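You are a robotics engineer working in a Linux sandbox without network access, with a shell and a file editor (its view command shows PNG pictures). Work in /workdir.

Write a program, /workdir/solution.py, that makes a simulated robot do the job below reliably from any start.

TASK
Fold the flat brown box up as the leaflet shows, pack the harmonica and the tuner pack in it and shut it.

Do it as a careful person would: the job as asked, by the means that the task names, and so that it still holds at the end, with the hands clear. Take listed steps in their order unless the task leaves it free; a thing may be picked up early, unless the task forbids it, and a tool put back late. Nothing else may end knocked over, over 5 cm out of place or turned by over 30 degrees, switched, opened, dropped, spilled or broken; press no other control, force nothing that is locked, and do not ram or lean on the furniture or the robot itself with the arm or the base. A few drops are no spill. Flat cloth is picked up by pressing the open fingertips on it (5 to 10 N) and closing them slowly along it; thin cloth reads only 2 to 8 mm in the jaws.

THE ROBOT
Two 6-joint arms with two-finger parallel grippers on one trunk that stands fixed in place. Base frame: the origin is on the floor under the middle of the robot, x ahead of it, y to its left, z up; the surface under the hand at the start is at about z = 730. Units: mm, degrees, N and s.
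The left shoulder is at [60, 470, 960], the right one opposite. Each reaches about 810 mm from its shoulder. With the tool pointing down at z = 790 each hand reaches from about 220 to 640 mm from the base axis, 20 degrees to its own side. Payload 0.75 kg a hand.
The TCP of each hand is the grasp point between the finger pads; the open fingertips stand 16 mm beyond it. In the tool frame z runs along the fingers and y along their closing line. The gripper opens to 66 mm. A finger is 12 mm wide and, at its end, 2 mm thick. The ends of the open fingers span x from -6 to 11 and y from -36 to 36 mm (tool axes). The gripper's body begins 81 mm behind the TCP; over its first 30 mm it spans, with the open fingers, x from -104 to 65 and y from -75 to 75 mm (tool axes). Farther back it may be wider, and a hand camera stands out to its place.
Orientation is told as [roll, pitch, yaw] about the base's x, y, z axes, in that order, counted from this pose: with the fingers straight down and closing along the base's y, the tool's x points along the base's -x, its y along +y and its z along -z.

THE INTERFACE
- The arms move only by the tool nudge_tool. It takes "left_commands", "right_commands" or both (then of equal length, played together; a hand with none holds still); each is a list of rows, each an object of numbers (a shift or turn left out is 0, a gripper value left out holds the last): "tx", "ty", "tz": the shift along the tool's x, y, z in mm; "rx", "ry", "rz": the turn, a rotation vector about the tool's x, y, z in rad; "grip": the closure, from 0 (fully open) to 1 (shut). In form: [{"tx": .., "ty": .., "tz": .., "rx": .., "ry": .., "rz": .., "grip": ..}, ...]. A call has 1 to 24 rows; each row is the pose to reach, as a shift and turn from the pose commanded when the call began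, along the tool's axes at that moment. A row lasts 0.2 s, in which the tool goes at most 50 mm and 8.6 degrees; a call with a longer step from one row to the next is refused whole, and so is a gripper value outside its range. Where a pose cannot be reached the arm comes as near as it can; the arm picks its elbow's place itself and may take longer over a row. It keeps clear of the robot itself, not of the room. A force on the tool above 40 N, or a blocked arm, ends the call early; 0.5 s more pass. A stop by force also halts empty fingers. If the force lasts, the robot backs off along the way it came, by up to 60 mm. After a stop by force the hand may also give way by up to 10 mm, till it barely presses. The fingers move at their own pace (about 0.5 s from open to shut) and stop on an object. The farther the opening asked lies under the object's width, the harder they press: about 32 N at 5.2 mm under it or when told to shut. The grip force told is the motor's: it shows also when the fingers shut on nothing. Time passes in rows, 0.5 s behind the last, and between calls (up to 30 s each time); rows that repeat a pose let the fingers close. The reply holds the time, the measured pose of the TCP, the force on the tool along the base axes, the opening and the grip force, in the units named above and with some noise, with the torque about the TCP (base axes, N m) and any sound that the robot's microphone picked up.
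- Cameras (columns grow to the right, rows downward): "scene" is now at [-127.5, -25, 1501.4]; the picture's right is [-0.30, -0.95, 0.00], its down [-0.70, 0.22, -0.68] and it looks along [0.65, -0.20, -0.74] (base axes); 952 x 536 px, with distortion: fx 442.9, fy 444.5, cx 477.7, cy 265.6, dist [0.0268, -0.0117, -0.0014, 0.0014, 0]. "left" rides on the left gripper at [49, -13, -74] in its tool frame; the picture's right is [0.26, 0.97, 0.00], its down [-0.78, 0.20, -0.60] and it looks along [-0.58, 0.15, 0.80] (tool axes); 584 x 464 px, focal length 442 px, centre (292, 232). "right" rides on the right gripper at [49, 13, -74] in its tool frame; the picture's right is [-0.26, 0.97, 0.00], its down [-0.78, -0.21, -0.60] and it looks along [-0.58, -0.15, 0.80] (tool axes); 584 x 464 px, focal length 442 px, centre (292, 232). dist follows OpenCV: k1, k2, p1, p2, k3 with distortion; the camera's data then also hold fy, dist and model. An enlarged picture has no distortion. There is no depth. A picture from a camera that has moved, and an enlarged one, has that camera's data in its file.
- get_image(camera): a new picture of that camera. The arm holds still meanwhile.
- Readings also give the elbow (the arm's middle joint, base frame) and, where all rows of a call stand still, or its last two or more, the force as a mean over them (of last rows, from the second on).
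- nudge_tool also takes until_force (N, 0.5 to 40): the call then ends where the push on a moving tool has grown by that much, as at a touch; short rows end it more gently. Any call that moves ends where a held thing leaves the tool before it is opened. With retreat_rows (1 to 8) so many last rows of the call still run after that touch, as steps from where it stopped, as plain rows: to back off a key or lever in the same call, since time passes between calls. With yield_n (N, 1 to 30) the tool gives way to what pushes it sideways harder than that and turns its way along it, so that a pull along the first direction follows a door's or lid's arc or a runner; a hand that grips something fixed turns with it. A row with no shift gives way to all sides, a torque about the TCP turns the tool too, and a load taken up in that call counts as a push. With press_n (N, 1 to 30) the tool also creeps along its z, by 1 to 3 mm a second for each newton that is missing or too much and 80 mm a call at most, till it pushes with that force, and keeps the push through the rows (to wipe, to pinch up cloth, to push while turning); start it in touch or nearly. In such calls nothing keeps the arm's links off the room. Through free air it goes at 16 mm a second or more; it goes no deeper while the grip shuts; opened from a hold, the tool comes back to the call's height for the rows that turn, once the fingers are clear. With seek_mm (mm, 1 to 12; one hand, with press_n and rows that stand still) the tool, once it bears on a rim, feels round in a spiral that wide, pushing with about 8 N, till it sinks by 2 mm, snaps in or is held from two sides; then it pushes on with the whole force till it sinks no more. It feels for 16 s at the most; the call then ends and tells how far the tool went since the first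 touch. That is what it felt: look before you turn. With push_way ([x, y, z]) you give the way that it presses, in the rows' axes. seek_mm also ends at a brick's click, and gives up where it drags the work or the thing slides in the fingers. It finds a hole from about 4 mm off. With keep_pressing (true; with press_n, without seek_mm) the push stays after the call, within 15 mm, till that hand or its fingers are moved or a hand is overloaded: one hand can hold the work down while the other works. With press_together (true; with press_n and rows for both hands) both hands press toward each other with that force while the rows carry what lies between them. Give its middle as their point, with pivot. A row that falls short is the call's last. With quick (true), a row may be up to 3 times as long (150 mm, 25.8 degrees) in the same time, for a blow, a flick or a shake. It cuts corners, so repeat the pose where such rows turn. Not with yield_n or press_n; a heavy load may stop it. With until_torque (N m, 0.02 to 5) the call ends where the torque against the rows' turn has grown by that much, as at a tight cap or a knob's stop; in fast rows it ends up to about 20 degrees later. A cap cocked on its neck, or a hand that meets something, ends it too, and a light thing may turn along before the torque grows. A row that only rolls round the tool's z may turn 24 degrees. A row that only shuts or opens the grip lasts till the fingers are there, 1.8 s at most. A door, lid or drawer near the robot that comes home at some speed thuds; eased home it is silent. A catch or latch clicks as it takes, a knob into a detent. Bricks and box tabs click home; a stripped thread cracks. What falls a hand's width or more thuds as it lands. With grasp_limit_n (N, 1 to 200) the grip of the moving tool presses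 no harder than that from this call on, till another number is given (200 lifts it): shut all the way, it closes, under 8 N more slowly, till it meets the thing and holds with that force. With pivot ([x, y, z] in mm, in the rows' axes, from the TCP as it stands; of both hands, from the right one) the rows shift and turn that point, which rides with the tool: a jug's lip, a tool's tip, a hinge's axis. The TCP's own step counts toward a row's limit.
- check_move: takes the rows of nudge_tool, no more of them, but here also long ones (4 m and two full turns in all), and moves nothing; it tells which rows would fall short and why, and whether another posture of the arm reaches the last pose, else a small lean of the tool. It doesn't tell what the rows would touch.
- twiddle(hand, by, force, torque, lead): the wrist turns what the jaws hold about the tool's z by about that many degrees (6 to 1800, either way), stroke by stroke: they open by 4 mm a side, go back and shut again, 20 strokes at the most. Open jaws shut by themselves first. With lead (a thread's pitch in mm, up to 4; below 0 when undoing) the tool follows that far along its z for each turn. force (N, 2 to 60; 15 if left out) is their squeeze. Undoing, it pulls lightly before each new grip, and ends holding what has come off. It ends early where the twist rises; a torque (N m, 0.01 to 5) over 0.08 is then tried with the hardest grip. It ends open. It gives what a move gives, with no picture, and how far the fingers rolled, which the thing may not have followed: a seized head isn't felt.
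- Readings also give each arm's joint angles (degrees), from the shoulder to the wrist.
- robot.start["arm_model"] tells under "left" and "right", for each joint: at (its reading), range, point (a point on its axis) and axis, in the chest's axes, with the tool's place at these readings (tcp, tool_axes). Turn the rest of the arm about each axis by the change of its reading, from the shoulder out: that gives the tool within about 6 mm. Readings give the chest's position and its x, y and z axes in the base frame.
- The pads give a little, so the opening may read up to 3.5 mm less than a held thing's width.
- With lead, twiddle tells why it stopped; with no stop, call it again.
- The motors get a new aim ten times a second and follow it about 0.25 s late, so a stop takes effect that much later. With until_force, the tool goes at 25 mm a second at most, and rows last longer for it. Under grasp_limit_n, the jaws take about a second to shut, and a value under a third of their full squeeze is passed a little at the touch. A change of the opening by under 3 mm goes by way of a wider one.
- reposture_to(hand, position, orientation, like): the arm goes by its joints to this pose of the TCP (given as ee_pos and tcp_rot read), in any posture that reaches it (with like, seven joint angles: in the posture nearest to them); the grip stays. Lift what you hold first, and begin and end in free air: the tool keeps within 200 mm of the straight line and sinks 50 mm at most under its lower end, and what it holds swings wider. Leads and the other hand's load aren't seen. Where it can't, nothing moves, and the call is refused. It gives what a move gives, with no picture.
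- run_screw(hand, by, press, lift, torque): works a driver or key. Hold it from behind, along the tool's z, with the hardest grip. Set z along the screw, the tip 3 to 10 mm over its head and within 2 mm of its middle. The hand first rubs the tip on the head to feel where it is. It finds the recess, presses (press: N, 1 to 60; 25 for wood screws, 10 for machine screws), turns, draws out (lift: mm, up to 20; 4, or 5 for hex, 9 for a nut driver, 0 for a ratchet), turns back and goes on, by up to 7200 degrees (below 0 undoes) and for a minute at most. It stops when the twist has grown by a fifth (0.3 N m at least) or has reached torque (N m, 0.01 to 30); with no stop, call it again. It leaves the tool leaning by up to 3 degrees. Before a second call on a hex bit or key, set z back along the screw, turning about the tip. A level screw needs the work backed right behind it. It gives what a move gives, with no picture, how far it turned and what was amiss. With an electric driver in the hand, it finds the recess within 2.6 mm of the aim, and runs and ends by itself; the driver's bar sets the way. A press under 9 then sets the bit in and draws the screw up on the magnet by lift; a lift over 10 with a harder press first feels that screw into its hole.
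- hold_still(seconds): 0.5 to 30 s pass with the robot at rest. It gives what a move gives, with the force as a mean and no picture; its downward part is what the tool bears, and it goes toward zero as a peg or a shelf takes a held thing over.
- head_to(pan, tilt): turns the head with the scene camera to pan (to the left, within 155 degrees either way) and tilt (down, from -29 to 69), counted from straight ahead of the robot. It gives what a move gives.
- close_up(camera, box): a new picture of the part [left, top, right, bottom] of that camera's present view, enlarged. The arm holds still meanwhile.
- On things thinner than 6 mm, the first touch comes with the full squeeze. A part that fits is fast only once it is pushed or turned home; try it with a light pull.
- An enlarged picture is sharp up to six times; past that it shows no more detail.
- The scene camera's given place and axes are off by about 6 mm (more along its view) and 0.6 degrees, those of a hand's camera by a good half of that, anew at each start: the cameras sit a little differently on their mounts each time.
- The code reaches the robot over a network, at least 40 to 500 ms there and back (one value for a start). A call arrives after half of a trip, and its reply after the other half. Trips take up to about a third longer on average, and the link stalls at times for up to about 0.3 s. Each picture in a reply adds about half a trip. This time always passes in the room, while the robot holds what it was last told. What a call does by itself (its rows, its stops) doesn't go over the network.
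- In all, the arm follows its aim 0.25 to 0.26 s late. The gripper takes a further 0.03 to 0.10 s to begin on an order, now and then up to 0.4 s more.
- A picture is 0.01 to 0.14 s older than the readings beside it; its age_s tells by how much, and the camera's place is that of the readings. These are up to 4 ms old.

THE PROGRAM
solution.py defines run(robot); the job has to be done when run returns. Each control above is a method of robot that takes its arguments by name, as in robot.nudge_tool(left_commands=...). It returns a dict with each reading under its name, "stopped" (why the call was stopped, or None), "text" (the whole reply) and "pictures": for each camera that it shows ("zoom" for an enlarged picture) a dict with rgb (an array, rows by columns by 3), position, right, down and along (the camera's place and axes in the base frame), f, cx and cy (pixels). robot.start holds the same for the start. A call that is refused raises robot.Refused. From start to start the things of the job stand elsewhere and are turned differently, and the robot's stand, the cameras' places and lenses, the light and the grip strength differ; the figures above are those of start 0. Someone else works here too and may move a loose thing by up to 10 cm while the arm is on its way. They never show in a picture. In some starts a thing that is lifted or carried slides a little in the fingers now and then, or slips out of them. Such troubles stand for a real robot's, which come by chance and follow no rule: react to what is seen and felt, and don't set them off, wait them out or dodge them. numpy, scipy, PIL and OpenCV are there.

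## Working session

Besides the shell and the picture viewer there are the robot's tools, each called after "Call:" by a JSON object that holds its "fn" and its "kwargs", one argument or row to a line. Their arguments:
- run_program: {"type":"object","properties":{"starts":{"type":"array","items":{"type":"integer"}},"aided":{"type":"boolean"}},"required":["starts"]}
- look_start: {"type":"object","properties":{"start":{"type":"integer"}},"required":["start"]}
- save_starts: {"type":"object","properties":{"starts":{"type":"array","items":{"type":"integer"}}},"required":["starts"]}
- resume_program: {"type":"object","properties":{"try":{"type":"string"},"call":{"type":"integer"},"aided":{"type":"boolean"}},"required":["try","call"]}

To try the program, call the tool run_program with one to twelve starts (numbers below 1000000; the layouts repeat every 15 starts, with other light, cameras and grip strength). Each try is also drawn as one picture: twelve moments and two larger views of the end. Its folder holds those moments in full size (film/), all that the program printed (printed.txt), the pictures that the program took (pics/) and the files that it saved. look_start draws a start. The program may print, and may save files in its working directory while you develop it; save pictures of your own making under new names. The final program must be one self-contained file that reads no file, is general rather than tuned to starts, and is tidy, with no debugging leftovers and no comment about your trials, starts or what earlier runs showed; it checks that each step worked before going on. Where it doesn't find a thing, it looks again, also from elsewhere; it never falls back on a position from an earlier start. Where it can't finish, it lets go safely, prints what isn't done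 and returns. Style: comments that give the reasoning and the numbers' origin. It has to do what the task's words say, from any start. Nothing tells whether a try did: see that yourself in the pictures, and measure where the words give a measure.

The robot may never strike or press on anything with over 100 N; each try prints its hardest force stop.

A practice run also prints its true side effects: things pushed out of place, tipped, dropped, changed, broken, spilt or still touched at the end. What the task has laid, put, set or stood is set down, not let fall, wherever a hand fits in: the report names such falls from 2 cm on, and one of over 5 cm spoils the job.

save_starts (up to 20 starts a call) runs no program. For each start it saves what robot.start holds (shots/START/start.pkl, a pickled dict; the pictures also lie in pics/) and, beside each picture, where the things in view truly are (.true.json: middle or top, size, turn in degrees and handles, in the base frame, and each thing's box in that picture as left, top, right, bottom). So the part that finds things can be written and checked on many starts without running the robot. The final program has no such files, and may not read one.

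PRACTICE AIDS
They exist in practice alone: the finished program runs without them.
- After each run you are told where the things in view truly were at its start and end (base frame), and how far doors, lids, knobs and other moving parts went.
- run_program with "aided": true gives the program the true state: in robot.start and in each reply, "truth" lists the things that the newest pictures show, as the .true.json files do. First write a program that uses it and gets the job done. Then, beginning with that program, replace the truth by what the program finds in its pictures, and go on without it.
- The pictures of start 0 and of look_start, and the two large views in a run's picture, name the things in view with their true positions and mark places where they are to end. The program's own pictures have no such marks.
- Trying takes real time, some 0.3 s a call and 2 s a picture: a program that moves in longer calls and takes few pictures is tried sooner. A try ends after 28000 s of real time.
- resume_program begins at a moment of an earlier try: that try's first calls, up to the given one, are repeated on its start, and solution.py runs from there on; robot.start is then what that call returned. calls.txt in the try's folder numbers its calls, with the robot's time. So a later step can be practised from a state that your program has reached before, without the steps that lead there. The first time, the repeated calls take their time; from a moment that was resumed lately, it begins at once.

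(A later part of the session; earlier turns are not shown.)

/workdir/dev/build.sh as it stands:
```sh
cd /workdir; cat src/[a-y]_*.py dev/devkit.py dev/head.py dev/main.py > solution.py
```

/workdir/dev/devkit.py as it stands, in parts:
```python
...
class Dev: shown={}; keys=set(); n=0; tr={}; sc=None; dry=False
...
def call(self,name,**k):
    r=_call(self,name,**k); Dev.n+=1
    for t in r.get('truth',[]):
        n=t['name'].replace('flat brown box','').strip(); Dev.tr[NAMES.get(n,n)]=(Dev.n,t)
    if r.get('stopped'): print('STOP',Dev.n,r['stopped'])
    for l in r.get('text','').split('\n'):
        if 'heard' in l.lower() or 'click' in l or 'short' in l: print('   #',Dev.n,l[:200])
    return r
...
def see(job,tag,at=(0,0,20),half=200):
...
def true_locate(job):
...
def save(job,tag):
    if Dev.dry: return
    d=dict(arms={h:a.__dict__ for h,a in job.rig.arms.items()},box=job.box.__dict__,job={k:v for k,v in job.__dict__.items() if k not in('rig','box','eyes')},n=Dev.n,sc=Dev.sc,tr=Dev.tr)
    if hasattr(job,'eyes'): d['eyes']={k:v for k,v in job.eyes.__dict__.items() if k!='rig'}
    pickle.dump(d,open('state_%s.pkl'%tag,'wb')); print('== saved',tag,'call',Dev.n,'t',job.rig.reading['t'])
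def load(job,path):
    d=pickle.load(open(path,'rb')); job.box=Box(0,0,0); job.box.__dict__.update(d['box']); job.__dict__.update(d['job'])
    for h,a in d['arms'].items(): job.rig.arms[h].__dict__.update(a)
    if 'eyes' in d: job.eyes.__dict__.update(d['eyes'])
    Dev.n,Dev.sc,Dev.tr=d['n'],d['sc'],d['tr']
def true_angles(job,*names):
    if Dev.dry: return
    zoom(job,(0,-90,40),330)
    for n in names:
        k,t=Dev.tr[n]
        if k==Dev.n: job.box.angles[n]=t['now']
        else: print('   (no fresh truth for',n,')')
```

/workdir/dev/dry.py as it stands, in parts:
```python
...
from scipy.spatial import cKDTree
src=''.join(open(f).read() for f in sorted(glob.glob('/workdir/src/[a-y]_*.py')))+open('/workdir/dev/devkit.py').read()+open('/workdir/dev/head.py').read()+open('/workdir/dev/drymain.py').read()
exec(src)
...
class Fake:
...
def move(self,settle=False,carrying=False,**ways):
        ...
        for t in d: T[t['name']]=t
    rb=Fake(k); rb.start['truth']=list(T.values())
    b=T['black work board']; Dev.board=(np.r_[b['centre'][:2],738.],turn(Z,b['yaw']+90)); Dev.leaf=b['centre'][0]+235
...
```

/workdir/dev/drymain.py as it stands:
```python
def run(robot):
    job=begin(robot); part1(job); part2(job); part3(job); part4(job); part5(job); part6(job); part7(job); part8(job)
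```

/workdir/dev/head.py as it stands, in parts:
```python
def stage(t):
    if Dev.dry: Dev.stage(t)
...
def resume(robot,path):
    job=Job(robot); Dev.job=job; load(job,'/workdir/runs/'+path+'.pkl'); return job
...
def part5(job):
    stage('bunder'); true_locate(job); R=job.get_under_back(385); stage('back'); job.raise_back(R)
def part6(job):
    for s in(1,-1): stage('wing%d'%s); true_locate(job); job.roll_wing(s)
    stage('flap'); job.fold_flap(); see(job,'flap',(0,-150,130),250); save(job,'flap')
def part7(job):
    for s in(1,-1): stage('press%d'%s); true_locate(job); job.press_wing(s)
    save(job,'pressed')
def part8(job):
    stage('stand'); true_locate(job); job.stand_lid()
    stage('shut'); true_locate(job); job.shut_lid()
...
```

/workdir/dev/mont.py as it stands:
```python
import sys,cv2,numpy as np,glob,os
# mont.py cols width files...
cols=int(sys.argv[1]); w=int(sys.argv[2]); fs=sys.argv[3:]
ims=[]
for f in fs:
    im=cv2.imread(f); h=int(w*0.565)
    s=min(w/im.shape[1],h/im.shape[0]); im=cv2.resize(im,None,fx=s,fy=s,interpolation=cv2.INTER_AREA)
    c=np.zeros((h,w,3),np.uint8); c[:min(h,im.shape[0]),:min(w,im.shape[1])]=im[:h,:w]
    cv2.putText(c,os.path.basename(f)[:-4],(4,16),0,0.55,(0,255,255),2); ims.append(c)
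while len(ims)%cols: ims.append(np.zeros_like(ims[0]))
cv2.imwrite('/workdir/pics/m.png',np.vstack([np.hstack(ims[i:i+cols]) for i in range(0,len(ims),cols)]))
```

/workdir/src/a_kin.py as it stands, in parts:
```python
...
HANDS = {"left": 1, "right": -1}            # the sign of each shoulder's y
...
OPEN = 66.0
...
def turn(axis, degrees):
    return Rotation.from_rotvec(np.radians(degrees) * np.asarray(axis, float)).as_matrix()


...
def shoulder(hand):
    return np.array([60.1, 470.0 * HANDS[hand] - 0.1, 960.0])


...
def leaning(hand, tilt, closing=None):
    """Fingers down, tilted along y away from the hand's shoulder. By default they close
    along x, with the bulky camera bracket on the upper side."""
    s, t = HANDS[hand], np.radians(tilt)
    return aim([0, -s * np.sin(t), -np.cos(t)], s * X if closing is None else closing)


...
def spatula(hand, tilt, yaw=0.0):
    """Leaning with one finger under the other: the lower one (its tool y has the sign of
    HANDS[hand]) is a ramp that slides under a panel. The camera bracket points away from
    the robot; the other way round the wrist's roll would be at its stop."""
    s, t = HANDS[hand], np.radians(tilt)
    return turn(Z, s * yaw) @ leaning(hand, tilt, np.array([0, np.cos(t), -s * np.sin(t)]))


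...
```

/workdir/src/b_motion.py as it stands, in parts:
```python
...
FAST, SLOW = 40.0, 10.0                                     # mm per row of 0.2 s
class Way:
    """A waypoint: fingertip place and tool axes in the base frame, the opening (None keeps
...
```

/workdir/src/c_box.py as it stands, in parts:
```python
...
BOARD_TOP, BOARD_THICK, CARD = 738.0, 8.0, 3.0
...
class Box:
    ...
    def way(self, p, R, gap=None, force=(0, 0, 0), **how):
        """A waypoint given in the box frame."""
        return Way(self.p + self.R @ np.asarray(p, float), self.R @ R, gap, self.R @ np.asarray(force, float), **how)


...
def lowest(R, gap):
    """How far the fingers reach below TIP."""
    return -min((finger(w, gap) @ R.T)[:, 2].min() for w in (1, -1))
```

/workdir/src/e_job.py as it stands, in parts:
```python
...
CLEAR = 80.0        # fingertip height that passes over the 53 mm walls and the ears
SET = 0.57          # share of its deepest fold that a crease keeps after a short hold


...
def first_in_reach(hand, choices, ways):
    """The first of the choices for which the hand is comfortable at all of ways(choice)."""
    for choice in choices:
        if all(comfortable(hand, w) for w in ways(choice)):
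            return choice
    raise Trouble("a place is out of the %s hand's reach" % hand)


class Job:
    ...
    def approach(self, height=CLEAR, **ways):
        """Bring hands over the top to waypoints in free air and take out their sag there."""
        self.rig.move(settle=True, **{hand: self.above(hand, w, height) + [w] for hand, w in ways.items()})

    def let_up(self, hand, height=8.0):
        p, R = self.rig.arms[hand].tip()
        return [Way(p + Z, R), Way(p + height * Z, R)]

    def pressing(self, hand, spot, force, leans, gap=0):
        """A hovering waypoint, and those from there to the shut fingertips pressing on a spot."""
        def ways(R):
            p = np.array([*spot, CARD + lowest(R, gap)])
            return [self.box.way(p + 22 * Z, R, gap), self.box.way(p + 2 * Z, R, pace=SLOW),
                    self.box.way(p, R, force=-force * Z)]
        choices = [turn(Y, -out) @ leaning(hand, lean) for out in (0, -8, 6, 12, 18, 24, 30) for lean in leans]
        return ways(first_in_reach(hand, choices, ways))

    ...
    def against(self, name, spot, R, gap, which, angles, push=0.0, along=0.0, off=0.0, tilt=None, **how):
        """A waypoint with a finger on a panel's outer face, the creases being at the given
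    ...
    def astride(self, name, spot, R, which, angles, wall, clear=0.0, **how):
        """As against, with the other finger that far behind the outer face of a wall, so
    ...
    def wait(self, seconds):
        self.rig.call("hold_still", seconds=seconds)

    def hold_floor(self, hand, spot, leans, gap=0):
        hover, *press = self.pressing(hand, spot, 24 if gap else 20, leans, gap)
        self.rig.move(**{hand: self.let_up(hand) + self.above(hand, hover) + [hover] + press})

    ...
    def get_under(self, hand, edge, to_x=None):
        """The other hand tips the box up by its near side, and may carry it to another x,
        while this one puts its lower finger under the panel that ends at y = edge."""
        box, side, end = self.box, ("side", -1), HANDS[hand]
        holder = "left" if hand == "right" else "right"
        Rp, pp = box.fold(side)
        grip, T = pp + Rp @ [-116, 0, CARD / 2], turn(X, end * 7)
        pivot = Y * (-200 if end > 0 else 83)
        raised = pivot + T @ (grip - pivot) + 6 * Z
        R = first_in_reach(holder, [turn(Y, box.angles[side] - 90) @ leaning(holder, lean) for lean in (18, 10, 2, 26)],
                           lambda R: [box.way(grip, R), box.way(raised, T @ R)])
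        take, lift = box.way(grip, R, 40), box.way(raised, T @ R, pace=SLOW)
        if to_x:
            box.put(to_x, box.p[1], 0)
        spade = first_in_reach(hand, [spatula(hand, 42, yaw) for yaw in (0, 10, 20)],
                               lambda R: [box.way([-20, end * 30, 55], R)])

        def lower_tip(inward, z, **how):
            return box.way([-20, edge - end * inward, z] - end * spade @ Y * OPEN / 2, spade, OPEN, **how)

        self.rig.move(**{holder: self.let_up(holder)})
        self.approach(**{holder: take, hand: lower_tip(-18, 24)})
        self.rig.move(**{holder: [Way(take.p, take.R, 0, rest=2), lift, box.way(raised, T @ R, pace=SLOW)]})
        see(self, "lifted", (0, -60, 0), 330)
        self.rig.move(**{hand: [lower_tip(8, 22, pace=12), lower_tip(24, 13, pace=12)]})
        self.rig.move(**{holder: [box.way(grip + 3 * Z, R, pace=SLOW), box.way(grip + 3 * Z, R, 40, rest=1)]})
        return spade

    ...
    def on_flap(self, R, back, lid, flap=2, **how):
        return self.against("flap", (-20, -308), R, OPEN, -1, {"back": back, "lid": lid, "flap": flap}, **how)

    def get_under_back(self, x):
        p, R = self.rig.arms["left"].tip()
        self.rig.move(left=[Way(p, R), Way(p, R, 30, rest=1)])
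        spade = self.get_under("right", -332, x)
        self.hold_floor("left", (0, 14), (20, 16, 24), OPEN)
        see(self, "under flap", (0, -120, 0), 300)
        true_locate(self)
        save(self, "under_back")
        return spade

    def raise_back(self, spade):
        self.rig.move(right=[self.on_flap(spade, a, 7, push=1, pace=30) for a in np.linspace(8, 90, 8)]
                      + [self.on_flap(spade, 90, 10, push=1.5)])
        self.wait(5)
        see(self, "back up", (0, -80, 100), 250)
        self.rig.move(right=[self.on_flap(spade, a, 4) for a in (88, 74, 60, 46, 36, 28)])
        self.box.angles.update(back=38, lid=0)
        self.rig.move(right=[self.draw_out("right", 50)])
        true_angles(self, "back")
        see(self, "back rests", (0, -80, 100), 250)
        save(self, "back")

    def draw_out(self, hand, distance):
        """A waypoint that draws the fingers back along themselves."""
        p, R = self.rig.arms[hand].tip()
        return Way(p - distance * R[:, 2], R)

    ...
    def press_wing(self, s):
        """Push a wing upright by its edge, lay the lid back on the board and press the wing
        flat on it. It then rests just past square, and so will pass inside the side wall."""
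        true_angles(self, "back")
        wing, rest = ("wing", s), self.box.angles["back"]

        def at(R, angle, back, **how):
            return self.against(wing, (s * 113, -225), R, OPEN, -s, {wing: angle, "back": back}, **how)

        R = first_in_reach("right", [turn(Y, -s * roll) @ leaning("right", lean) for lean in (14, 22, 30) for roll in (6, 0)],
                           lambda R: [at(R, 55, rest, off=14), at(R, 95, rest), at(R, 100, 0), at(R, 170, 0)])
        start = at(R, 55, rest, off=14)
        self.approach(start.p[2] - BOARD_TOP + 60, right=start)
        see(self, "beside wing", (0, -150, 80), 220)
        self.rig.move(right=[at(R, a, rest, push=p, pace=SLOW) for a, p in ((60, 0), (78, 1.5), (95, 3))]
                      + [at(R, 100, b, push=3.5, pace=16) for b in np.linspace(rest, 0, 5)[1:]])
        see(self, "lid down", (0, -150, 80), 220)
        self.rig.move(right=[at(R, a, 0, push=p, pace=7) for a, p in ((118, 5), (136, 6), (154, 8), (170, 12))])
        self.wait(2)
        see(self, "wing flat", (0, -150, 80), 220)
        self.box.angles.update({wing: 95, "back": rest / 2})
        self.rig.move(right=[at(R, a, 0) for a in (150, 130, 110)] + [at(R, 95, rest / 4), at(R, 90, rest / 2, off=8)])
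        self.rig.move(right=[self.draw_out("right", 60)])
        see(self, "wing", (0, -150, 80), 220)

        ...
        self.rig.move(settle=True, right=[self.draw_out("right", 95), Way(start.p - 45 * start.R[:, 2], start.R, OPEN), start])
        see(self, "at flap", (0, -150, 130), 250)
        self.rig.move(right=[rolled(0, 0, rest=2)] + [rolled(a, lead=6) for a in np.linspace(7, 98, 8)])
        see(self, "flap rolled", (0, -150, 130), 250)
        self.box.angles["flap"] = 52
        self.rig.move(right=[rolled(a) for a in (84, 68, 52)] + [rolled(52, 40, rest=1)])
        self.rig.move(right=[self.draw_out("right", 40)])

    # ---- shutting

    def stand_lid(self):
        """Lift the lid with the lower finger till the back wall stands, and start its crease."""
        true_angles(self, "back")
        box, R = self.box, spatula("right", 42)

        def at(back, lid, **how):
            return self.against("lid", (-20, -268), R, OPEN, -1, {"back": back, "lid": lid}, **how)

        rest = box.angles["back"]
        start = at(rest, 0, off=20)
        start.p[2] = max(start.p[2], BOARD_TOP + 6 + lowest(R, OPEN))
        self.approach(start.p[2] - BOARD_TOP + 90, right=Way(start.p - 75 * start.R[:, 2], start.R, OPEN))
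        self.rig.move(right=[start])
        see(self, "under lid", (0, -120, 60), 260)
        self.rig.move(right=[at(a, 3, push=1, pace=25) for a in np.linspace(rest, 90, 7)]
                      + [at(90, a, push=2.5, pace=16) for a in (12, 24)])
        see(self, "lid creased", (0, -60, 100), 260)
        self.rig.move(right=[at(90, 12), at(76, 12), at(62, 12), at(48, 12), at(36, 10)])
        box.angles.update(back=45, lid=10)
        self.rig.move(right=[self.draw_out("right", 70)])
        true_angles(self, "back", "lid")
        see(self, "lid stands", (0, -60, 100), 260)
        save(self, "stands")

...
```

View /workdir/pics/m.png

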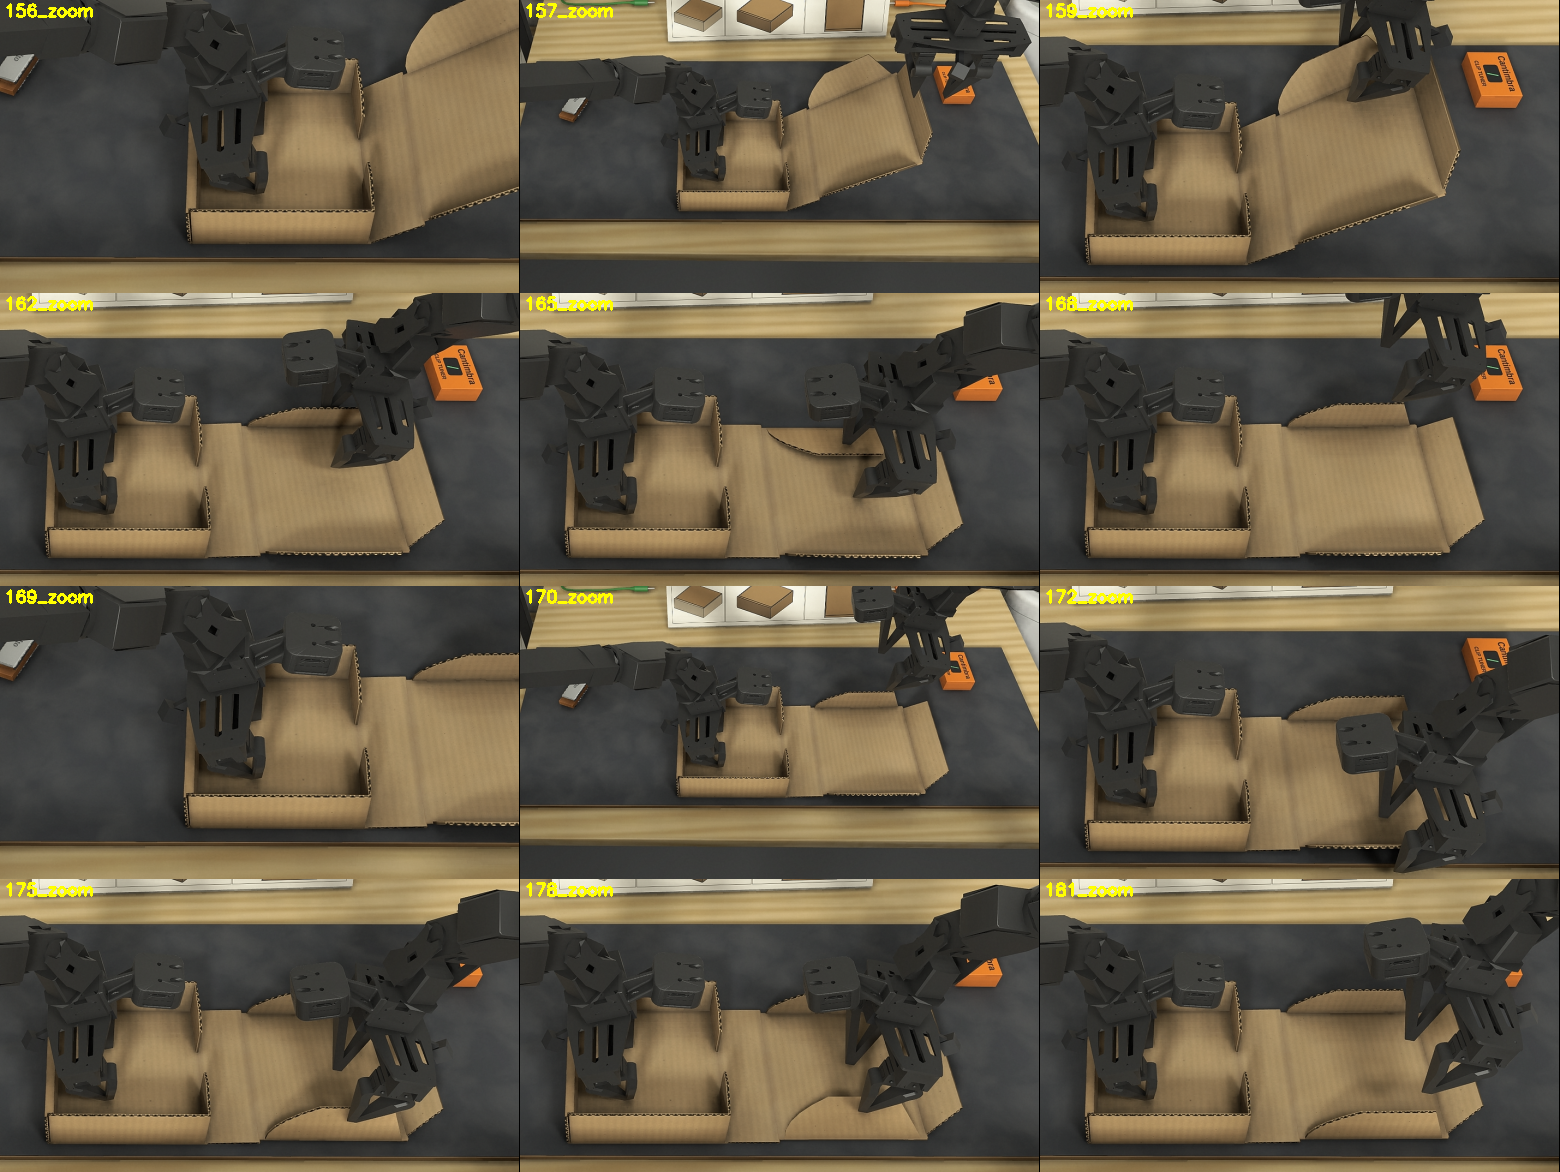

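```bash
cd /workdir && python3 - <<'E'
import re
s=open('src/e_job.py').read()
s=s.replace('''    def pressing(self, hand, spot, force, leans, gap=0):
''','''    def pressing(self, hand, spot, force, leans, gap=0, closing=None):
''').replace('''@ leaning(hand, lean) for out in (0, -8, 6, 12, 18, 24, 30) for lean in leans]''','''@ leaning(hand, lean, closing) for out in (0, -8, 6, 12, 18, 24, 30) for lean in leans]''')
s=s.replace('''    def hold_floor(self, hand, spot, leans, gap=0):
        hover, *press = self.pressing(hand, spot, 24 if gap else 20, leans, gap)''','''    def hold_floor(self, hand, spot, leans, gap=0, closing=None):
        hover, *press = self.pressing(hand, spot, 24 if gap else 20, leans, gap, closing)''')
s=s.replace('''turn(Y, box.angles[side] - 90) @ leaning(holder, lean) for''','''turn(Y, box.angles[side] - 90) @ leaning(holder, lean, -X) for''')
s=s.replace('''self.hold_floor("left", (0, 14), (20, 16, 24), OPEN)''','''self.hold_floor("left", (0, 14), (20, 16, 24), OPEN, -X)''')
a=s.index('    def raise_back'); b=s.index('    def draw_out')
s=s[:a]+'''    def raise_back(self, spade):
        """Stand the back wall up, and start the lid's crease while the floor is held down."""
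        self.rig.move(right=[self.on_flap(spade, a, 7, push=1, pace=30) for a in np.linspace(8, 90, 8)]
                      + [self.on_flap(spade, 90, a, push=2, pace=20) for a in (18, 30)])
        see(self, "lid creased", (0, -80, 100), 250)
        self.rig.move(right=[self.on_flap(spade, 90, 14, push=1, pace=20)])
        self.wait(3)
        see(self, "back up", (0, -80, 100), 250)
        self.rig.move(right=[self.on_flap(spade, a, 8) for a in (88, 74, 60, 46, 36, 28)])
        self.box.angles.update(back=38, lid=6)
        self.rig.move(right=[self.draw_out("right", 50)])
        true_angles(self, "back", "lid")
        see(self, "back rests", (0, -80, 100), 250)
        save(self, "back")

'''+s[b:]
s=s.replace('true_angles(self, "back")','true_angles(self, "back", "lid")')
s=s.replace('''        wing, rest = ("wing", s), self.box.angles["back"]

        def at(R, angle, back, **how):
            return self.against(wing, (s * 113, -225), R, OPEN, -s, {wing: angle, "back": back}, **how)
''','''        wing, rest, bend = ("wing", s), self.box.angles["back"], self.box.angles["lid"]

        def at(R, angle, back, **how):
            angles = {wing: angle, "back": back, "lid": bend * back / max(rest, 1)}
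            return self.against(wing, (s * 113, -225), R, OPEN, -s, angles, **how)
''').replace('''self.box.angles.update({wing: 95, "back": rest / 2})''','''self.box.angles.update({wing: 95, "back": 2, "lid": 0})''').replace(
'''[at(R, 95, rest / 4), at(R, 90, rest / 2, off=8)]''','''[at(R, 95, 2), at(R, 90, 4, off=8)]''')
a=s.index('    # ---- shutting')
s=s[:a]+'''    # ---- packing

    def pack(self, hand, name, spot):
        """Take an item across its width and set it down lengthwise in the box. The hand
        leans along the item, and alike at both places, so that the item lands flat."""
        box, (length, width, height) = self.box, ITEMS[name]
        p, yaw = find_item(self, name)

        def ways(choice):
            lean, about, skew = choice
            R = leaning(hand, lean)
            low = lowest(R, 0) + 5
            return [Way([*p, BOARD_TOP + low], turn(Z, yaw + about) @ R), box.way([*spot, CARD + low], turn(Z, skew) @ R)]

        abouts = sorted((90, -90), key=lambda about: -HANDS[hand] * turn(Z, yaw + about)[:2, 1] @ (shoulder(hand)[:2] - p))
        take, put = ways(first_in_reach(hand, [(lean, about, 0) for lean in (6, 12, 18, 24, 30, 0) for about in abouts], ways))
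        self.rig.move(**{hand: self.let_up(hand)})
        self.approach(**{hand: Way(take.p + 35 * Z, take.R, OPEN)})
        see(self, "over " + name, take.p - box.p)
        self.rig.move(**{hand: [Way(take.p, take.R, pace=15), Way(take.p, take.R, 0, rest=2)]})
        see(self, "holds " + name, take.p - box.p)
        self.rig.move(carrying=True, settle=True, **{hand: [Way(take.p + 20 * Z, take.R, pace=SLOW), Way(take.p + CLEAR * Z, take.R),
                                                            Way(put.p + CLEAR * Z, put.R), Way(put.p + 14 * Z, put.R, pace=20)]})
        see(self, "carries " + name)
        self.rig.move(**{hand: [Way(put.p, put.R, force=-3 * Z, pace=5, rest=1), Way(put.p, put.R, width + 9, rest=2),
                                Way(put.p + 25 * Z, put.R, pace=SLOW), Way(put.p + CLEAR * Z, put.R)]})
        see(self, "packed " + name)

    # ---- shutting

    def pusher(self, y, z, lean, **how):
        """A waypoint for the rear side of the shut left fingertips, before the front wall."""
        out = first_in_reach("left", range(0, 26, 5), lambda out: [self.box.way([-10, 62, 64], turn(Y, -out) @ leaning("left", 24))])
        R = turn(Y, -out) @ leaning("left", lean)
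        return self.box.way([-10, y, z] + 5.1 * R[:, 0], R, 0, **how)

    def stand_lid(self):
        """The bent flap is a ramp under which the lower finger gets to the lid. It swings the lid
        far enough over to leave it standing. The left hand stops the box from sliding."""
        box = self.box

        def at(back, lid, **how):
            R = spatula("right", np.interp(back + lid, (20, 90, 140), (52, 36, 50)))
            return self.against("lid", (-20, -268), R, OPEN, -1, {"back": back, "lid": lid}, **how)

        def low(y, z=0.0, **how):
            R = spatula("right", 52)
            return box.way([-20, y, z + 1.5] + R @ Y * OPEN / 2, R, OPEN, **how)

        self.approach(left=self.pusher(94, 25, 52), right=low(-335, 14))
        self.rig.move(left=[self.pusher(84, 25, 52, pace=5)], right=[low(-312, force=-3 * Z, pace=SLOW)])
        see(self, "at lid", (0, -120, 60), 260)
        self.rig.move(right=[low(-272, force=-3 * Z, pace=6)])
        see(self, "under lid", (0, -120, 60), 260)
        self.rig.move(right=[at(a, 3, push=0.7, pace=25) for a in np.linspace(12, 90, 7)]
                      + [at(90, a, push=1, pace=20) for a in (16, 28, 40, 52)])
        see(self, "lid over", (0, -60, 100), 260)
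        self.rig.move(right=[at(90, 38), at(78, 36), at(66, 34), at(54, 32), at(44, 30)])
        box.angles.update(back=55, lid=35)
        self.rig.move(right=[self.draw_out("right", 50)])
        true_angles(self, "back", "lid")
        see(self, "lid stands", (0, -60, 100), 260)
        save(self, "stands")

    def shut_lid(self):
        """The right hand's upper finger swings the lid over while the lower one backs the box.
        The left hand pushes the flap in over the front wall."""
        box, pusher = self.box, self.pusher

        def on_lid(back, lid, **how):
            R = spatula("right", np.interp(back + lid, (110, 155, 180), (50, 40, 32)))
            return self.astride("lid", (0, -183), R, 1, {"back": back, "lid": lid}, "back", **how)

        back, lid = box.angles["back"], box.angles["lid"]
        start = on_lid(back - 6, lid, off=10)
        self.rig.move(settle=True, right=[Way(start.p + box.R @ [0, -50, 50], start.R, OPEN), start])
        see(self, "behind lid", (0, -30, 80), 260)
        self.rig.move(right=[on_lid(a, lid, push=1.5, pace=SLOW) for a in np.linspace(back, 90, 4)]
                      + [on_lid(90, a, push=2.5, along=-1, pace=5) for a in (48, 64)])
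        see(self, "lid 64", (0, -30, 80), 260)
        save(self, "half")
        box.angles.update(back=90, lid=64)
        self.rig.move(settle=True, left=[pusher(125, 40, 40), pusher(120, 80, 24)])
        see(self, "before flap", (0, 0, 60), 200)
        self.rig.move(left=[pusher(97, 82, 24, pace=SLOW), pusher(88, 70, 24, pace=5, force=-3 * Y),
                            pusher(78, 65, 24, pace=5, force=-4 * Y), pusher(64, 64, 24, pace=5, force=-5 * Y)])
        see(self, "flap in", (0, 0, 60), 200)
        self.rig.move(right=[on_lid(90, a, push=6, along=-1, pace=3) for a in (72, 79)])
        see(self, "lid 79", (0, 0, 60), 200)
        self.rig.move(left=[pusher(100, 70, 25)])
        see(self, "left off", (0, 0, 60), 200)
        self.rig.move(right=[on_lid(90, 90, push=12, pace=3, rest=3)])
        see(self, "lid 90", (0, 0, 60), 200)
        self.rig.move(right=[on_lid(90, 90, off=6, clear=6)])
        self.rig.move(right=[self.draw_out("right", 60)])
        see(self, "let go", (0, 0, 60), 200)
        self.wait(5)
        see(self, "shut", (0, 0, 60), 200)
'''
s=s.replace('''SET = 0.57          # share of its deepest fold that a crease keeps after a short hold
''','''ITEMS = {"harmonica": (102, 27, 20), "tuner pack": (70, 48, 22)}
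''')
open('src/e_job.py','w').write(s)
h=open('dev/head.py').read()
h=h.replace('''def part8(job):
''','''def part7b(job):
    stage('pack'); true_locate(job); job.rig.move(left=job.let_up('left')+[job.box.way([0,190,110],leaning('left',10),OPEN)] if 0 else job.let_up('left',85))
    job.pack('left','harmonica',(34,0)); job.rig.move(left=[job.pusher(150,90,30)]); job.pack('right','tuner pack',(-24,0)); save(job,'packed')
def part8(job):
''')
open('dev/head.py','w').write(h)
d=open('dev/devkit.py').read()
d+='''def find_item(job,name):
    if Dev.dry: t=Dev.T[name]; Dev.items.pop(name[:5])
    else:
        job.rig.call('get_image',camera='scene'); k,t=Dev.tr[name]
    return np.array(t['centre'][:2],float),t['yaw']
'''
open('dev/devkit.py','w').write(d)
d=open('dev/dry.py').read().replace("rb=Fake(k);","Dev.T=T; rb=Fake(k);")
open('dev/dry.py','w').write(d)
d=open('dev/drymain.py').read().replace("part8(job)","part7b(job); part8(job)")
open('dev/drymain.py','w').write(d)
E
python3 - <<'E'
import json,glob
for k in range(15):
    T={}
    for f in glob.glob(f'/workdir/shots/{k}/pics/*.true.json'):
        d=json.load(open(f)); d=d if isinstance(d,list) else d.get('things',d)
        for t in d: T[t['name']]=t
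    print(k,[(T[n]['centre'][:2],T[n]['yaw'],T[n]['size']) for n in('harmonica','tuner pack')])
E
time python3 dev/dry.py 0,7 bunder,back,wing,flap,press,pack,stand,shut
```

```text
0 [([517.0, 221.0], 159.0, [102.0, 27.0, 20.0]), ([549.0, -430.0], 180.0, [70.0, 48.0, 22.0])]
1 [([468.0, 290.0], -136.0, [102.0, 27.0, 20.0]), ([394.0, -478.0], 5.0, [70.0, 48.0, 22.0])]
2 [([333.0, 319.0], 131.0, [102.0, 27.0, 20.0]), ([411.0, -335.0], -72.0, [70.0, 48.0, 22.0])]
3 [([406.0, 301.0], 162.0, [102.0, 27.0, 20.0]), ([517.0, -376.0], -168.0, [70.0, 48.0, 22.0])]
4 [([332.0, 355.0], 129.0, [102.0, 27.0, 20.0]), ([339.0, -334.0], 82.0, [70.0, 48.0, 22.0])]
5 [([275.0, 256.0], 76.0, [102.0, 27.0, 20.0]), ([362.0, -480.0], 94.0, [70.0, 48.0, 22.0])]
6 [([421.0, 228.0], -125.0, [102.0, 27.0, 20.0]), ([396.0, -458.0], -154.0, [70.0, 48.0, 22.0])]
7 [([447.0, 383.0], -59.0, [102.0, 27.0, 20.0]), ([439.0, -267.0], 132.0, [70.0, 48.0, 22.0])]
8 [([249.0, 332.0], 93.0, [102.0, 27.0, 20.0]), ([272.0, -417.0], -155.0, [70.0, 48.0, 22.0])]
9 [([436.0, 441.0], -140.0, [102.0, 27.0, 20.0]), ([372.0, -299.0], 132.0, [70.0, 48.0, 22.0])]
10 [([455.0, 367.0], 4.0, [102.0, 27.0, 20.0]), ([430.0, -360.0], 117.0, [70.0, 48.0, 22.0])]
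11 [([293.0, 250.0], -42.0, [102.0, 27.0, 20.0]), ([395.0, -497.0], -176.0, [70.0, 48.0, 22.0])]
12 [([347.0, 319.0], 97.0, [102.0, 27.0, 20.0]), ([315.0, -486.0], 62.0, [70.0, 48.0, 22.0])]
13 [([483.0, 355.0], 177.0, [102.0, 27.0, 20.0]), ([536.0, -363.0], -121.0, [70.0, 48.0, 22.0])]
14 [([425.0, 377.0], 32.0, [102.0, 27.0, 20.0]), ([406.0, -313.0], 85.0, [70.0, 48.0, 22.0])]
layout 0 time 295
   bunder: L/finger/side- -5
   press1: R/finger/flap -5, R/cam/flap -1
   pack: hands/d405/d405 12
   stand: R/finger/lid -4, R/finger/flap -4
layout 7 time 299
   press1: R/finger/flap -5, R/cam/flap -1
   stand: R/finger/lid -4, R/finger/flap -4
real	0m23.410s
user	0m23.061s
sys	0m0.206s
```

```bash
cd /workdir && cat > dev/main.py <<'E'
@guarded
def run(robot):
    job=resume(robot,'033_start0/state_bears')
    part5(job); part6(job); part7(job)
    if min(Dev.tr['wing',s][1]['now'] for s in (1,-1))<80: return
    part7b(job); part8(job)
E
sh dev/build.sh
```

```text
(no output)
```

Call:
{"fn": "resume_program", "kwargs": {
  "try": "033_start0",
  "call": 85,
  "aided": true
}}

```text
start 0: the program ran to its end; ended at 290 s after 102 calls; force stops 1, the hardest at 40 N; side effects: gear box front is still touched; gear box lid is still touched; gear box flap is still touched; picture: runs/035_start0/film.png
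truly, at the start (base frame, mm): flat brown box middle [451.0, -34.0, 739.0], turned -180.0 degrees; harmonica middle [517.0, 221.0, 748.0], turned 159.0 degrees; flat brown box inside top [451.0, -36.0, 741.0], turned -180.0 degrees; tuner pack middle [549.0, -430.0, 749.0], turned 180.0 degrees; flat brown box right lid wing middle [350.0, -249.0, 739.0], turned to 0.0 degrees (shut 90.0, open 0.0); flat brown box right back ear middle [339.0, -142.0, 739.0], turned to 0.0 degrees (shut 90.0, open 0.0); flat brown box lid middle [452.0, -245.0, 739.0], turned to 0.0 degrees (shut 90.0, open 0.0); flat brown box back wall middle [452.0, -142.0, 739.0], turned to -0.0 degrees (shut 90.0, open 0.0); black work board middle [452.0, -112.0, 734.0], turned -90.0 degrees; flat brown box right side middle [338.0, -34.0, 739.0], turned to -0.0 degrees (shut 90.0, open 0.0); flat brown box lid flap middle [453.0, -344.0, 739.0], turned to 0.0 degrees (shut 90.0, open 0.0); flat brown box left lid wing middle [555.0, -248.0, 739.0], turned to 0.0 degrees (shut 90.0, open 0.0); flat brown box left back ear middle [565.0, -141.0, 739.0], turned to 0.0 degrees (shut 90.0, open 0.0); flat brown box right front ear middle [338.0, 73.0, 739.0], turned to -0.0 degrees (shut 90.0, open 0.0); flat brown box left side middle [564.0, -33.0, 739.0], turned to -0.0 degrees (shut 90.0, open 0.0); flat brown box front wall middle [451.0, 74.0, 739.0], turned to -0.0 degrees (shut 90.0, open 0.0)
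truly, at the end (base frame, mm): flat brown box middle [401.0, -24.0, 740.0], turned 179.0 degrees; harmonica middle [434.0, -23.0, 751.0], turned 90.0 degrees; flat brown box inside top [400.0, -26.0, 741.0], turned 179.0 degrees; tuner pack middle [375.0, -24.0, 752.0], turned -91.0 degrees; flat brown box front wall middle [401.0, 58.0, 766.0], turned to 90.4 degrees (shut 90.0, open 0.0); flat brown box inner wall middle [401.0, 50.0, 767.0], turned to 98.0 degrees (shut 90.0, open 0.0); flat brown box wall top middle [401.0, 54.0, 793.0], turned to 81.2 degrees (shut 90.0, open 0.0); flat brown box lid flap middle [398.0, -277.0, 871.0], turned to 27.0 degrees (shut 90.0, open 0.0); flat brown box right front ear middle [345.0, 55.0, 765.0], turned to 90.0 degrees (shut 90.0, open 0.0); flat brown box lid middle [398.0, -214.0, 798.0], turned to 37.3 degrees (shut 90.0, open 0.0); flat brown box left front ear middle [458.0, 54.0, 765.0], turned to 90.0 degrees (shut 90.0, open 0.0); flat brown box left lid wing middle [479.0, -203.0, 815.0], turned to 95.6 degrees (shut 90.0, open 0.0); flat brown box right lid wing middle [318.0, -201.0, 815.0], turned to 93.4 degrees (shut 90.0, open 0.0); flat brown box right side middle [315.0, -23.0, 766.0], turned to 91.3 degrees (shut 90.0, open 0.0); flat brown box left side middle [486.0, -25.0, 766.0], turned to 91.3 degrees (shut 90.0, open 0.0); flat brown box back wall middle [399.0, -132.0, 742.0], turned to 6.1 degrees (shut 90.0, open 0.0)
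truly, parts that move: flat brown box right lid wing turns from 90 (shut) to 0 (open) degrees: 0 at the start, 0 to 164.8 on the way, 93.4 at the end; flat brown box right back ear turns from 90 (shut) to 0 (open) degrees: 0 at the start, -21.2 to 162 on the way, 88.2 at the end; flat brown box lid turns from 90 (shut) to 0 (open) degrees: 0 at the start, -0.7 to 52 on the way, 37.3 at the end; flat brown box back wall turns from 90 (shut) to 0 (open) degrees: -0 at the start, -1.9 to 90.5 on the way, 6.1 at the end; flat brown box right side turns from 90 (shut) to 0 (open) degrees: -0 at the start, -0 to 91.5 on the way, 91.3 at the end; flat brown box lid flap turns from 90 (shut) to 0 (open) degrees: 0 at the start, -11 to 100.7 on the way, 27 at the end; flat brown box left lid wing turns from 90 (shut) to 0 (open) degrees: 0 at the start, 0 to 168 on the way, 95.6 at the end; flat brown box left back ear turns from 90 (shut) to 0 (open) degrees: 0 at the start, 0 to 90 on the way, 88 at the end
 flat: L[-2 18 2] e[0 1 -3] F[1 -1 30] g66 R[-22 -225  7] e[-2 0 1] F[-11 -4 25] g65
       BOX [0 0 1] yaw 1 tilt 0, wing- 165
149 238s wing: L[-2 18 2] e[0 1 -2] F[0 1 30] g66 R[-54 -234 104] e[-1 -1 -2] F[0 -1 -2] g66
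       BOX [0 0 1] yaw 1 tilt 0, wing- 94
== saved pressed call 149 t 237.6
155 245s over harmonica: L[132 255 42] e[-1 -1 0] F[1 0 2] g66 R[-54 -234 106] e[0 -1 0] F[2 0 -1] g66
       BOX [0 0 1] yaw 0 tilt 0
157 248s holds harmonica: L[132 256  5] e[-1 1 -2] F[0 0 3] g26 R[-54 -234 106] e[0 -1 1] F[1 0 -2] g66
       BOX [0 0 1] yaw 0 tilt 0
159 252s carries harmonica: L[34 1 22] e[0 1 -2] F[0 -1 0] g26 R[-53 -233 107] e[1 -1 2] F[1 1 -2] g66
       BOX [0 0 1] yaw 0 tilt 0
161 255s packed harmonica: L[35 2 87] e[1 2 -3] F[0 -2 -3] g36 R[-53 -233 107] e[1 -1 2] F[2 1 -2] g66
       BOX [0 0 1] yaw 0 tilt 0
166 262s over tuner pack: L[-10 156 89] e[0 2 2] F[3 -3 -3] g0 R[156 -394  38] e[-2 1 -3] F[1 -1 1] g66
       BOX [0 0 1] yaw 0 tilt 0
168 264s holds tuner pack: L[-10 156 90] e[0 2 2] F[2 -2 -1] g0 R[156 -395  1] e[-2 0 -4] F[0 0 6] g47
       BOX [0 0 1] yaw 0 tilt 0
170 269s carries tuner pack: L[-10 156 90] e[0 2 3] F[2 -2 -1] g0 R[-23 -2 20] e[1 -2 -2] F[0 1 2] g47
       BOX [0 0 1] yaw 0 tilt 0
172 272s packed tuner pack: L[-10 156 91] e[0 2 3] F[2 -1 -1] g0 R[-23 -2 86] e[1 -2 -3] F[1 1 -3] g57
       BOX [0 0 1] yaw 0 tilt 0
== saved packed call 172 t 272.3
176 277s at lid: L[-9 88 20] e[1 0 -1] F[-3 3 2] g0 R[-18 -295  28] e[2 -4 1] F[-1 -2 7] g64
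       BOX [0 0 1] yaw 0 tilt 0
178 280s under lid: L[-9 87 20] e[1 0 -1] F[-2 3 3] g0 R[-19 -252  28] e[1 0 1] F[-1 0 3] g65
       BOX [0 0 1] yaw 0 tilt 0
180 285s lid over: L[-9 87 20] e[1 0 -1] F[-2 3 2] g0 R[-17 40 158] e[3 -3 -6] F[-2 -2 1] g65
       BOX [0 0 1] yaw 0 tilt 0, lid 52, back 90
   (no fresh truth for back )
184 288s lid stands: L[-8 87 20] e[2 0 -1] F[0 1 0] g0 R[-18 -168 228] e[2 -4 3] F[1 1 -2] g65
       BOX [ 0 -1  1] yaw -1 tilt 0, lid 21
== saved stands call 184 t 288.0
STOP 186 stopped in row 6 (right hand): the force on the tool passed its limit at 40 N (the readings are from after the stop); the commanded pose is now the measured one
TROUBLE stopped in row 6 (right hand): the force on the tool passed its limit at 40 N (the readings are from after the stop); the commanded pose is now the measured one
187 290s trouble: L[7 100 19] e[17 12 -2] F[0 4 2] g0 R[15 -197  91] e[0 0 0] F[3 -3 0] g18
       BOX [13 13  2] yaw -2 tilt 0, lid 37, back 6, flap 27
```

```bash
cd /workdir && head -42 runs/035_start0/printed.txt | cut -c1-170; python3 dev/mont.py 3 520 $(ls runs/035_start0/pics/*zoom.png | tail -9)
```

```text
91 155s lifted: L[-85  3 44] e[1 -1 -2] F[3 -4 -3] g2 R[-20 -318  46] e[0 8 0] F[0 0 2] g66
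       BOX [ 3 -2 17] yaw 0 tilt 6, bear- 88, back -2, side- 91, bear+ 88?, fear- 90, side+ 91?, front 90, fear+ 90, inner 98, top 81
95 161s under flap: L[1 17 2] e[1 3 -2] F[-1 2 35] g66 R[-20 -284  35] e[0 -1 0] F[-2 -1 2] g66
       BOX [ 3 -1  1] yaw 1 tilt 0, lid 4, back 2?
== saved under_back call 96 t 161.3
98 166s lid creased: L[-2 18 2] e[1 3 -2] F[0 0 33] g66 R[-16 27 224] e[4 -2 -4] F[-3 -4 0] g66
       BOX [0 0 1] yaw 0 tilt 0, bear- 90, lid 29, back 90, flap 2, bear+ 90?
101 171s back up: L[-2 18 2] e[1 3 -2] F[0 0 31] g66 R[-16 -18 247] e[4 -3 2] F[4 2 0] g66
       BOX [0 0 1] yaw 0 tilt 0, lid 19?, back 85
   (no fresh truth for lid )
105 175s back rests: L[-2 17 2] e[1 2 -2] F[0 2 32] g66 R[-19 -284 186] e[1 -5 0] F[0 0 -2] g66
       BOX [0 0 1] yaw 0 tilt 0, bear- 88, lid 9?, back 35, bear+ 88
== saved back call 105 t 174.8
   (no fresh truth for lid )
110 183s wing rolled: L[-2 17 2] e[1 2 -2] F[-2 2 29] g66 R[71 -196 128] e[0 0 -2] F[4 4 -6] g2
       BOX [1 0 1] yaw -0 tilt 0, lid 3, flap -2, wing+ 118
   (no fresh truth for back )
116 194s wing rolled: L[-3 16 2] e[0 1 -2] F[-1 0 27] g66 R[-73 -197 128] e[-2 0 -1] F[-2 3 -3] g2
       BOX [-1 -2  1] yaw -1 tilt 0, wing- 116, flap -11, wing+ 59?
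   (no fresh truth for back )
120 201s at flap: L[-3 16 2] e[0 1 -2] F[0 0 30] g66 R[-23 -265 145] e[2 -2 1] F[1 0 2] g66
       BOX [-1 -2  1] yaw -1 tilt 0, wing- 58?
122 206s flap rolled: L[-3 16 2] e[0 1 -2] F[0 0 30] g66 R[-25 -247 119] e[0 1 0] F[-4 -2 0] g2
       BOX [-1 -2  1] yaw -1 tilt 0, lid 8, flap 101
125 209s flap: L[-3 16 2] e[0 1 -2] F[-1 0 30] g66 R[-26 -251 186] e[-1 -1 -1] F[0 0 -2] g40
       BOX [-1 -2  1] yaw -1 tilt 0, back 30, flap 50
== saved flap call 125 t 209.1
   (no fresh truth for lid )
129 213s beside wing: L[-2 18 2] e[0 1 -2] F[0 0 30] g66 R[87 -196  85] e[-1 0 0] F[1 1 1] g66
       BOX [0 0 1] yaw -0 tilt 0, lid 6
131 217s lid down: L[-2 18 2] e[0 1 -2] F[-1 0 29] g66 R[45 -224  28] e[-1 1 0] F[3 1 3] g66
       BOX [0 0 1] yaw -0 tilt 0, wing+ 101
134 222s wing flat: L[-2 18 2] e[0 1 -2] F[0 1 29] g66 R[19 -226  7] e[-1 -1 1] F[2 -2 23] g66
       BOX [0 0 1] yaw -0 tilt 0, wing+ 168
137 225s wing: L[-2 18 2] e[0 1 -2] F[-1 2 30] g66 R[55 -236 101] e[2 1 3] F[3 1 -1] g66
       BOX [0 0 1] yaw -0 tilt 0, lid 3, wing+ 96
   (no fresh truth for back )
141 227s beside wing: L[-2 18 2] e[0 1 -2] F[-1 -1 30] g66 R[-84 -222  22] e[4 2 4] F[1 0 2] g66
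       BOX [0 0 1] yaw -0 tilt 0
143 230s lid down: L[-2 18 2] e[0 1 -2] F[0 -1 29] g66 R[-45 -224  27] e[1 1 -2] F[-3 0 5] g66
       BOX [0 0 1] yaw -0 tilt 0, wing- 100
146 235s wing flat: L[-2 18 2] e[0 1 -3] F[1 -1 30] g66 R[-22 -225  7] e[-2 0 1] F[-11 -4 25] g65
```

View /workdir/pics/m.png

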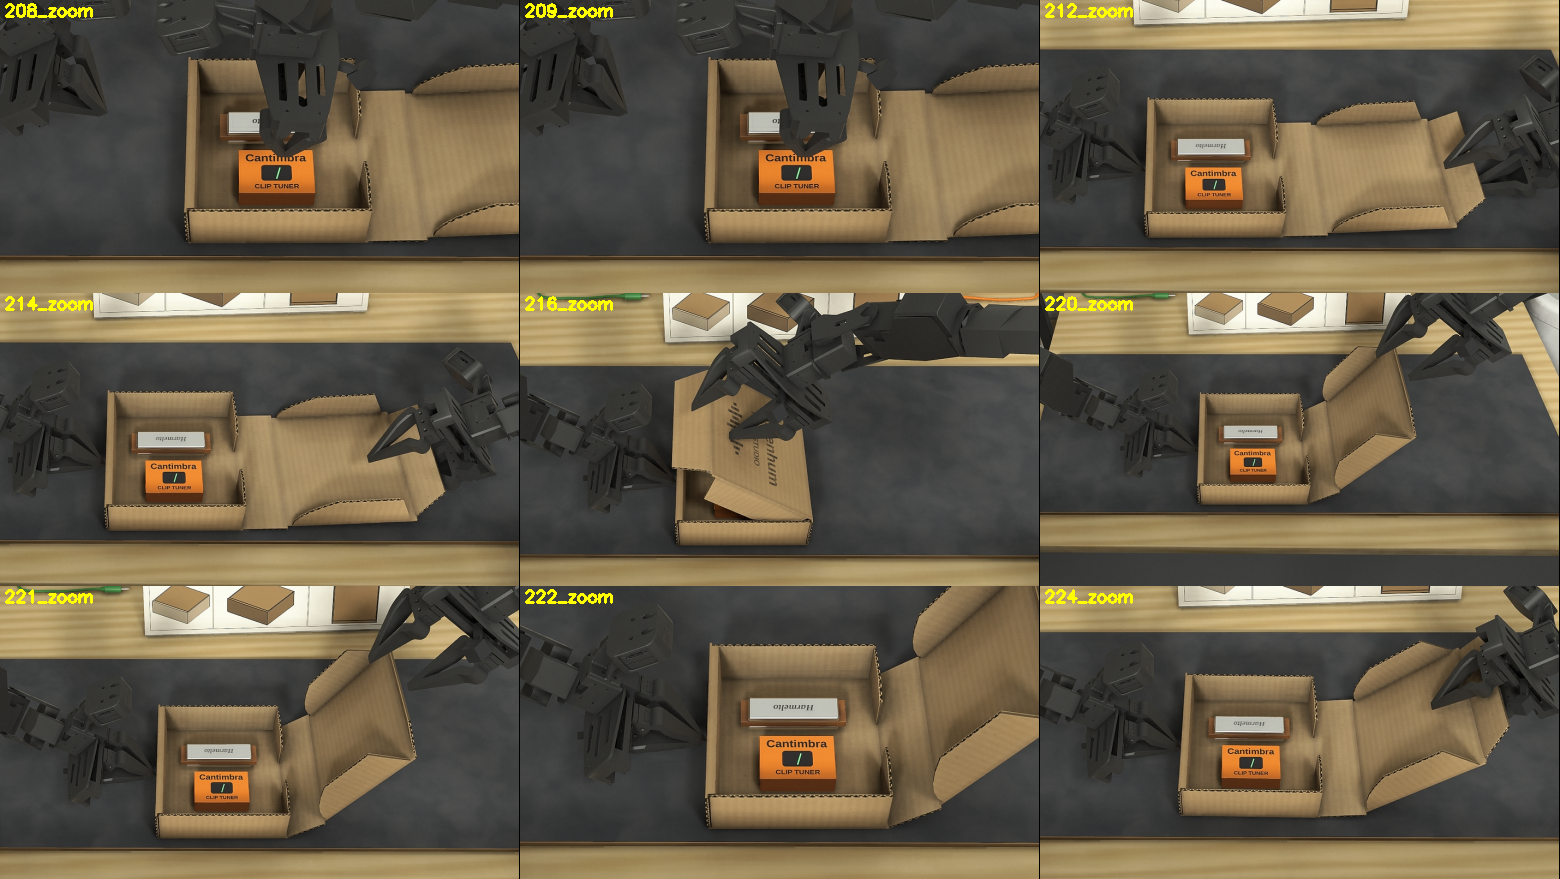

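```bash
cd /workdir && python3 - <<'E'
s=open('src/e_job.py').read()
a=s.index('        self.rig.move(right=[at(90, 38), at(78'); b=s.index('    def shut_lid')
s=s[:a]+'''        box.angles.update(back=90, lid=52)
        save(self, "over")

'''+s[b:]
a=s.index('        def on_lid(back, lid'); b=s.index('        see(self, "lid 64"')
s=s[:a]+'''        def on_lid(back, lid, r=48, **how):
            R = spatula("right", np.interp(lid, (52, 64, 90), (32, 38, 32)))
            return self.astride("lid", (0, -134.7 - r), R, 1, {"back": back, "lid": lid}, "back", **how)

        self.rig.move(right=[self.against("lid", (0, -205), spatula("right", 44), OPEN, -1, {"lid": 52}, pace=14),
                             self.against("lid", (0, -255), spatula("right", 32), OPEN, 1, {"lid": 52}, pace=14)])
        see(self, "upper on", (0, -30, 80), 260)
        self.rig.move(right=[self.against("lid", (0, -176), spatula("right", 32), OPEN, 1, {"lid": 52}, pace=14)])
        see(self, "slid", (0, -30, 80), 260)
        self.rig.move(right=[on_lid(90, a, push=2.5, along=-1, pace=5) for a in (58, 64)])
'''+s[b:]
open('src/e_job.py','w').write(s)
E
cat > dev/main.py <<'E'
@guarded
def run(robot):
    job=resume(robot,'035_start0/state_packed')
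    part8(job)
E
sh dev/build.sh;  python3 dev/dry.py 0,7 stand,shut
```

```text
layout 0 time 292
   stand: R/finger/lid -4, R/finger/flap -4
layout 7 time 297
   stand: R/finger/lid -4, R/finger/flap -4
```

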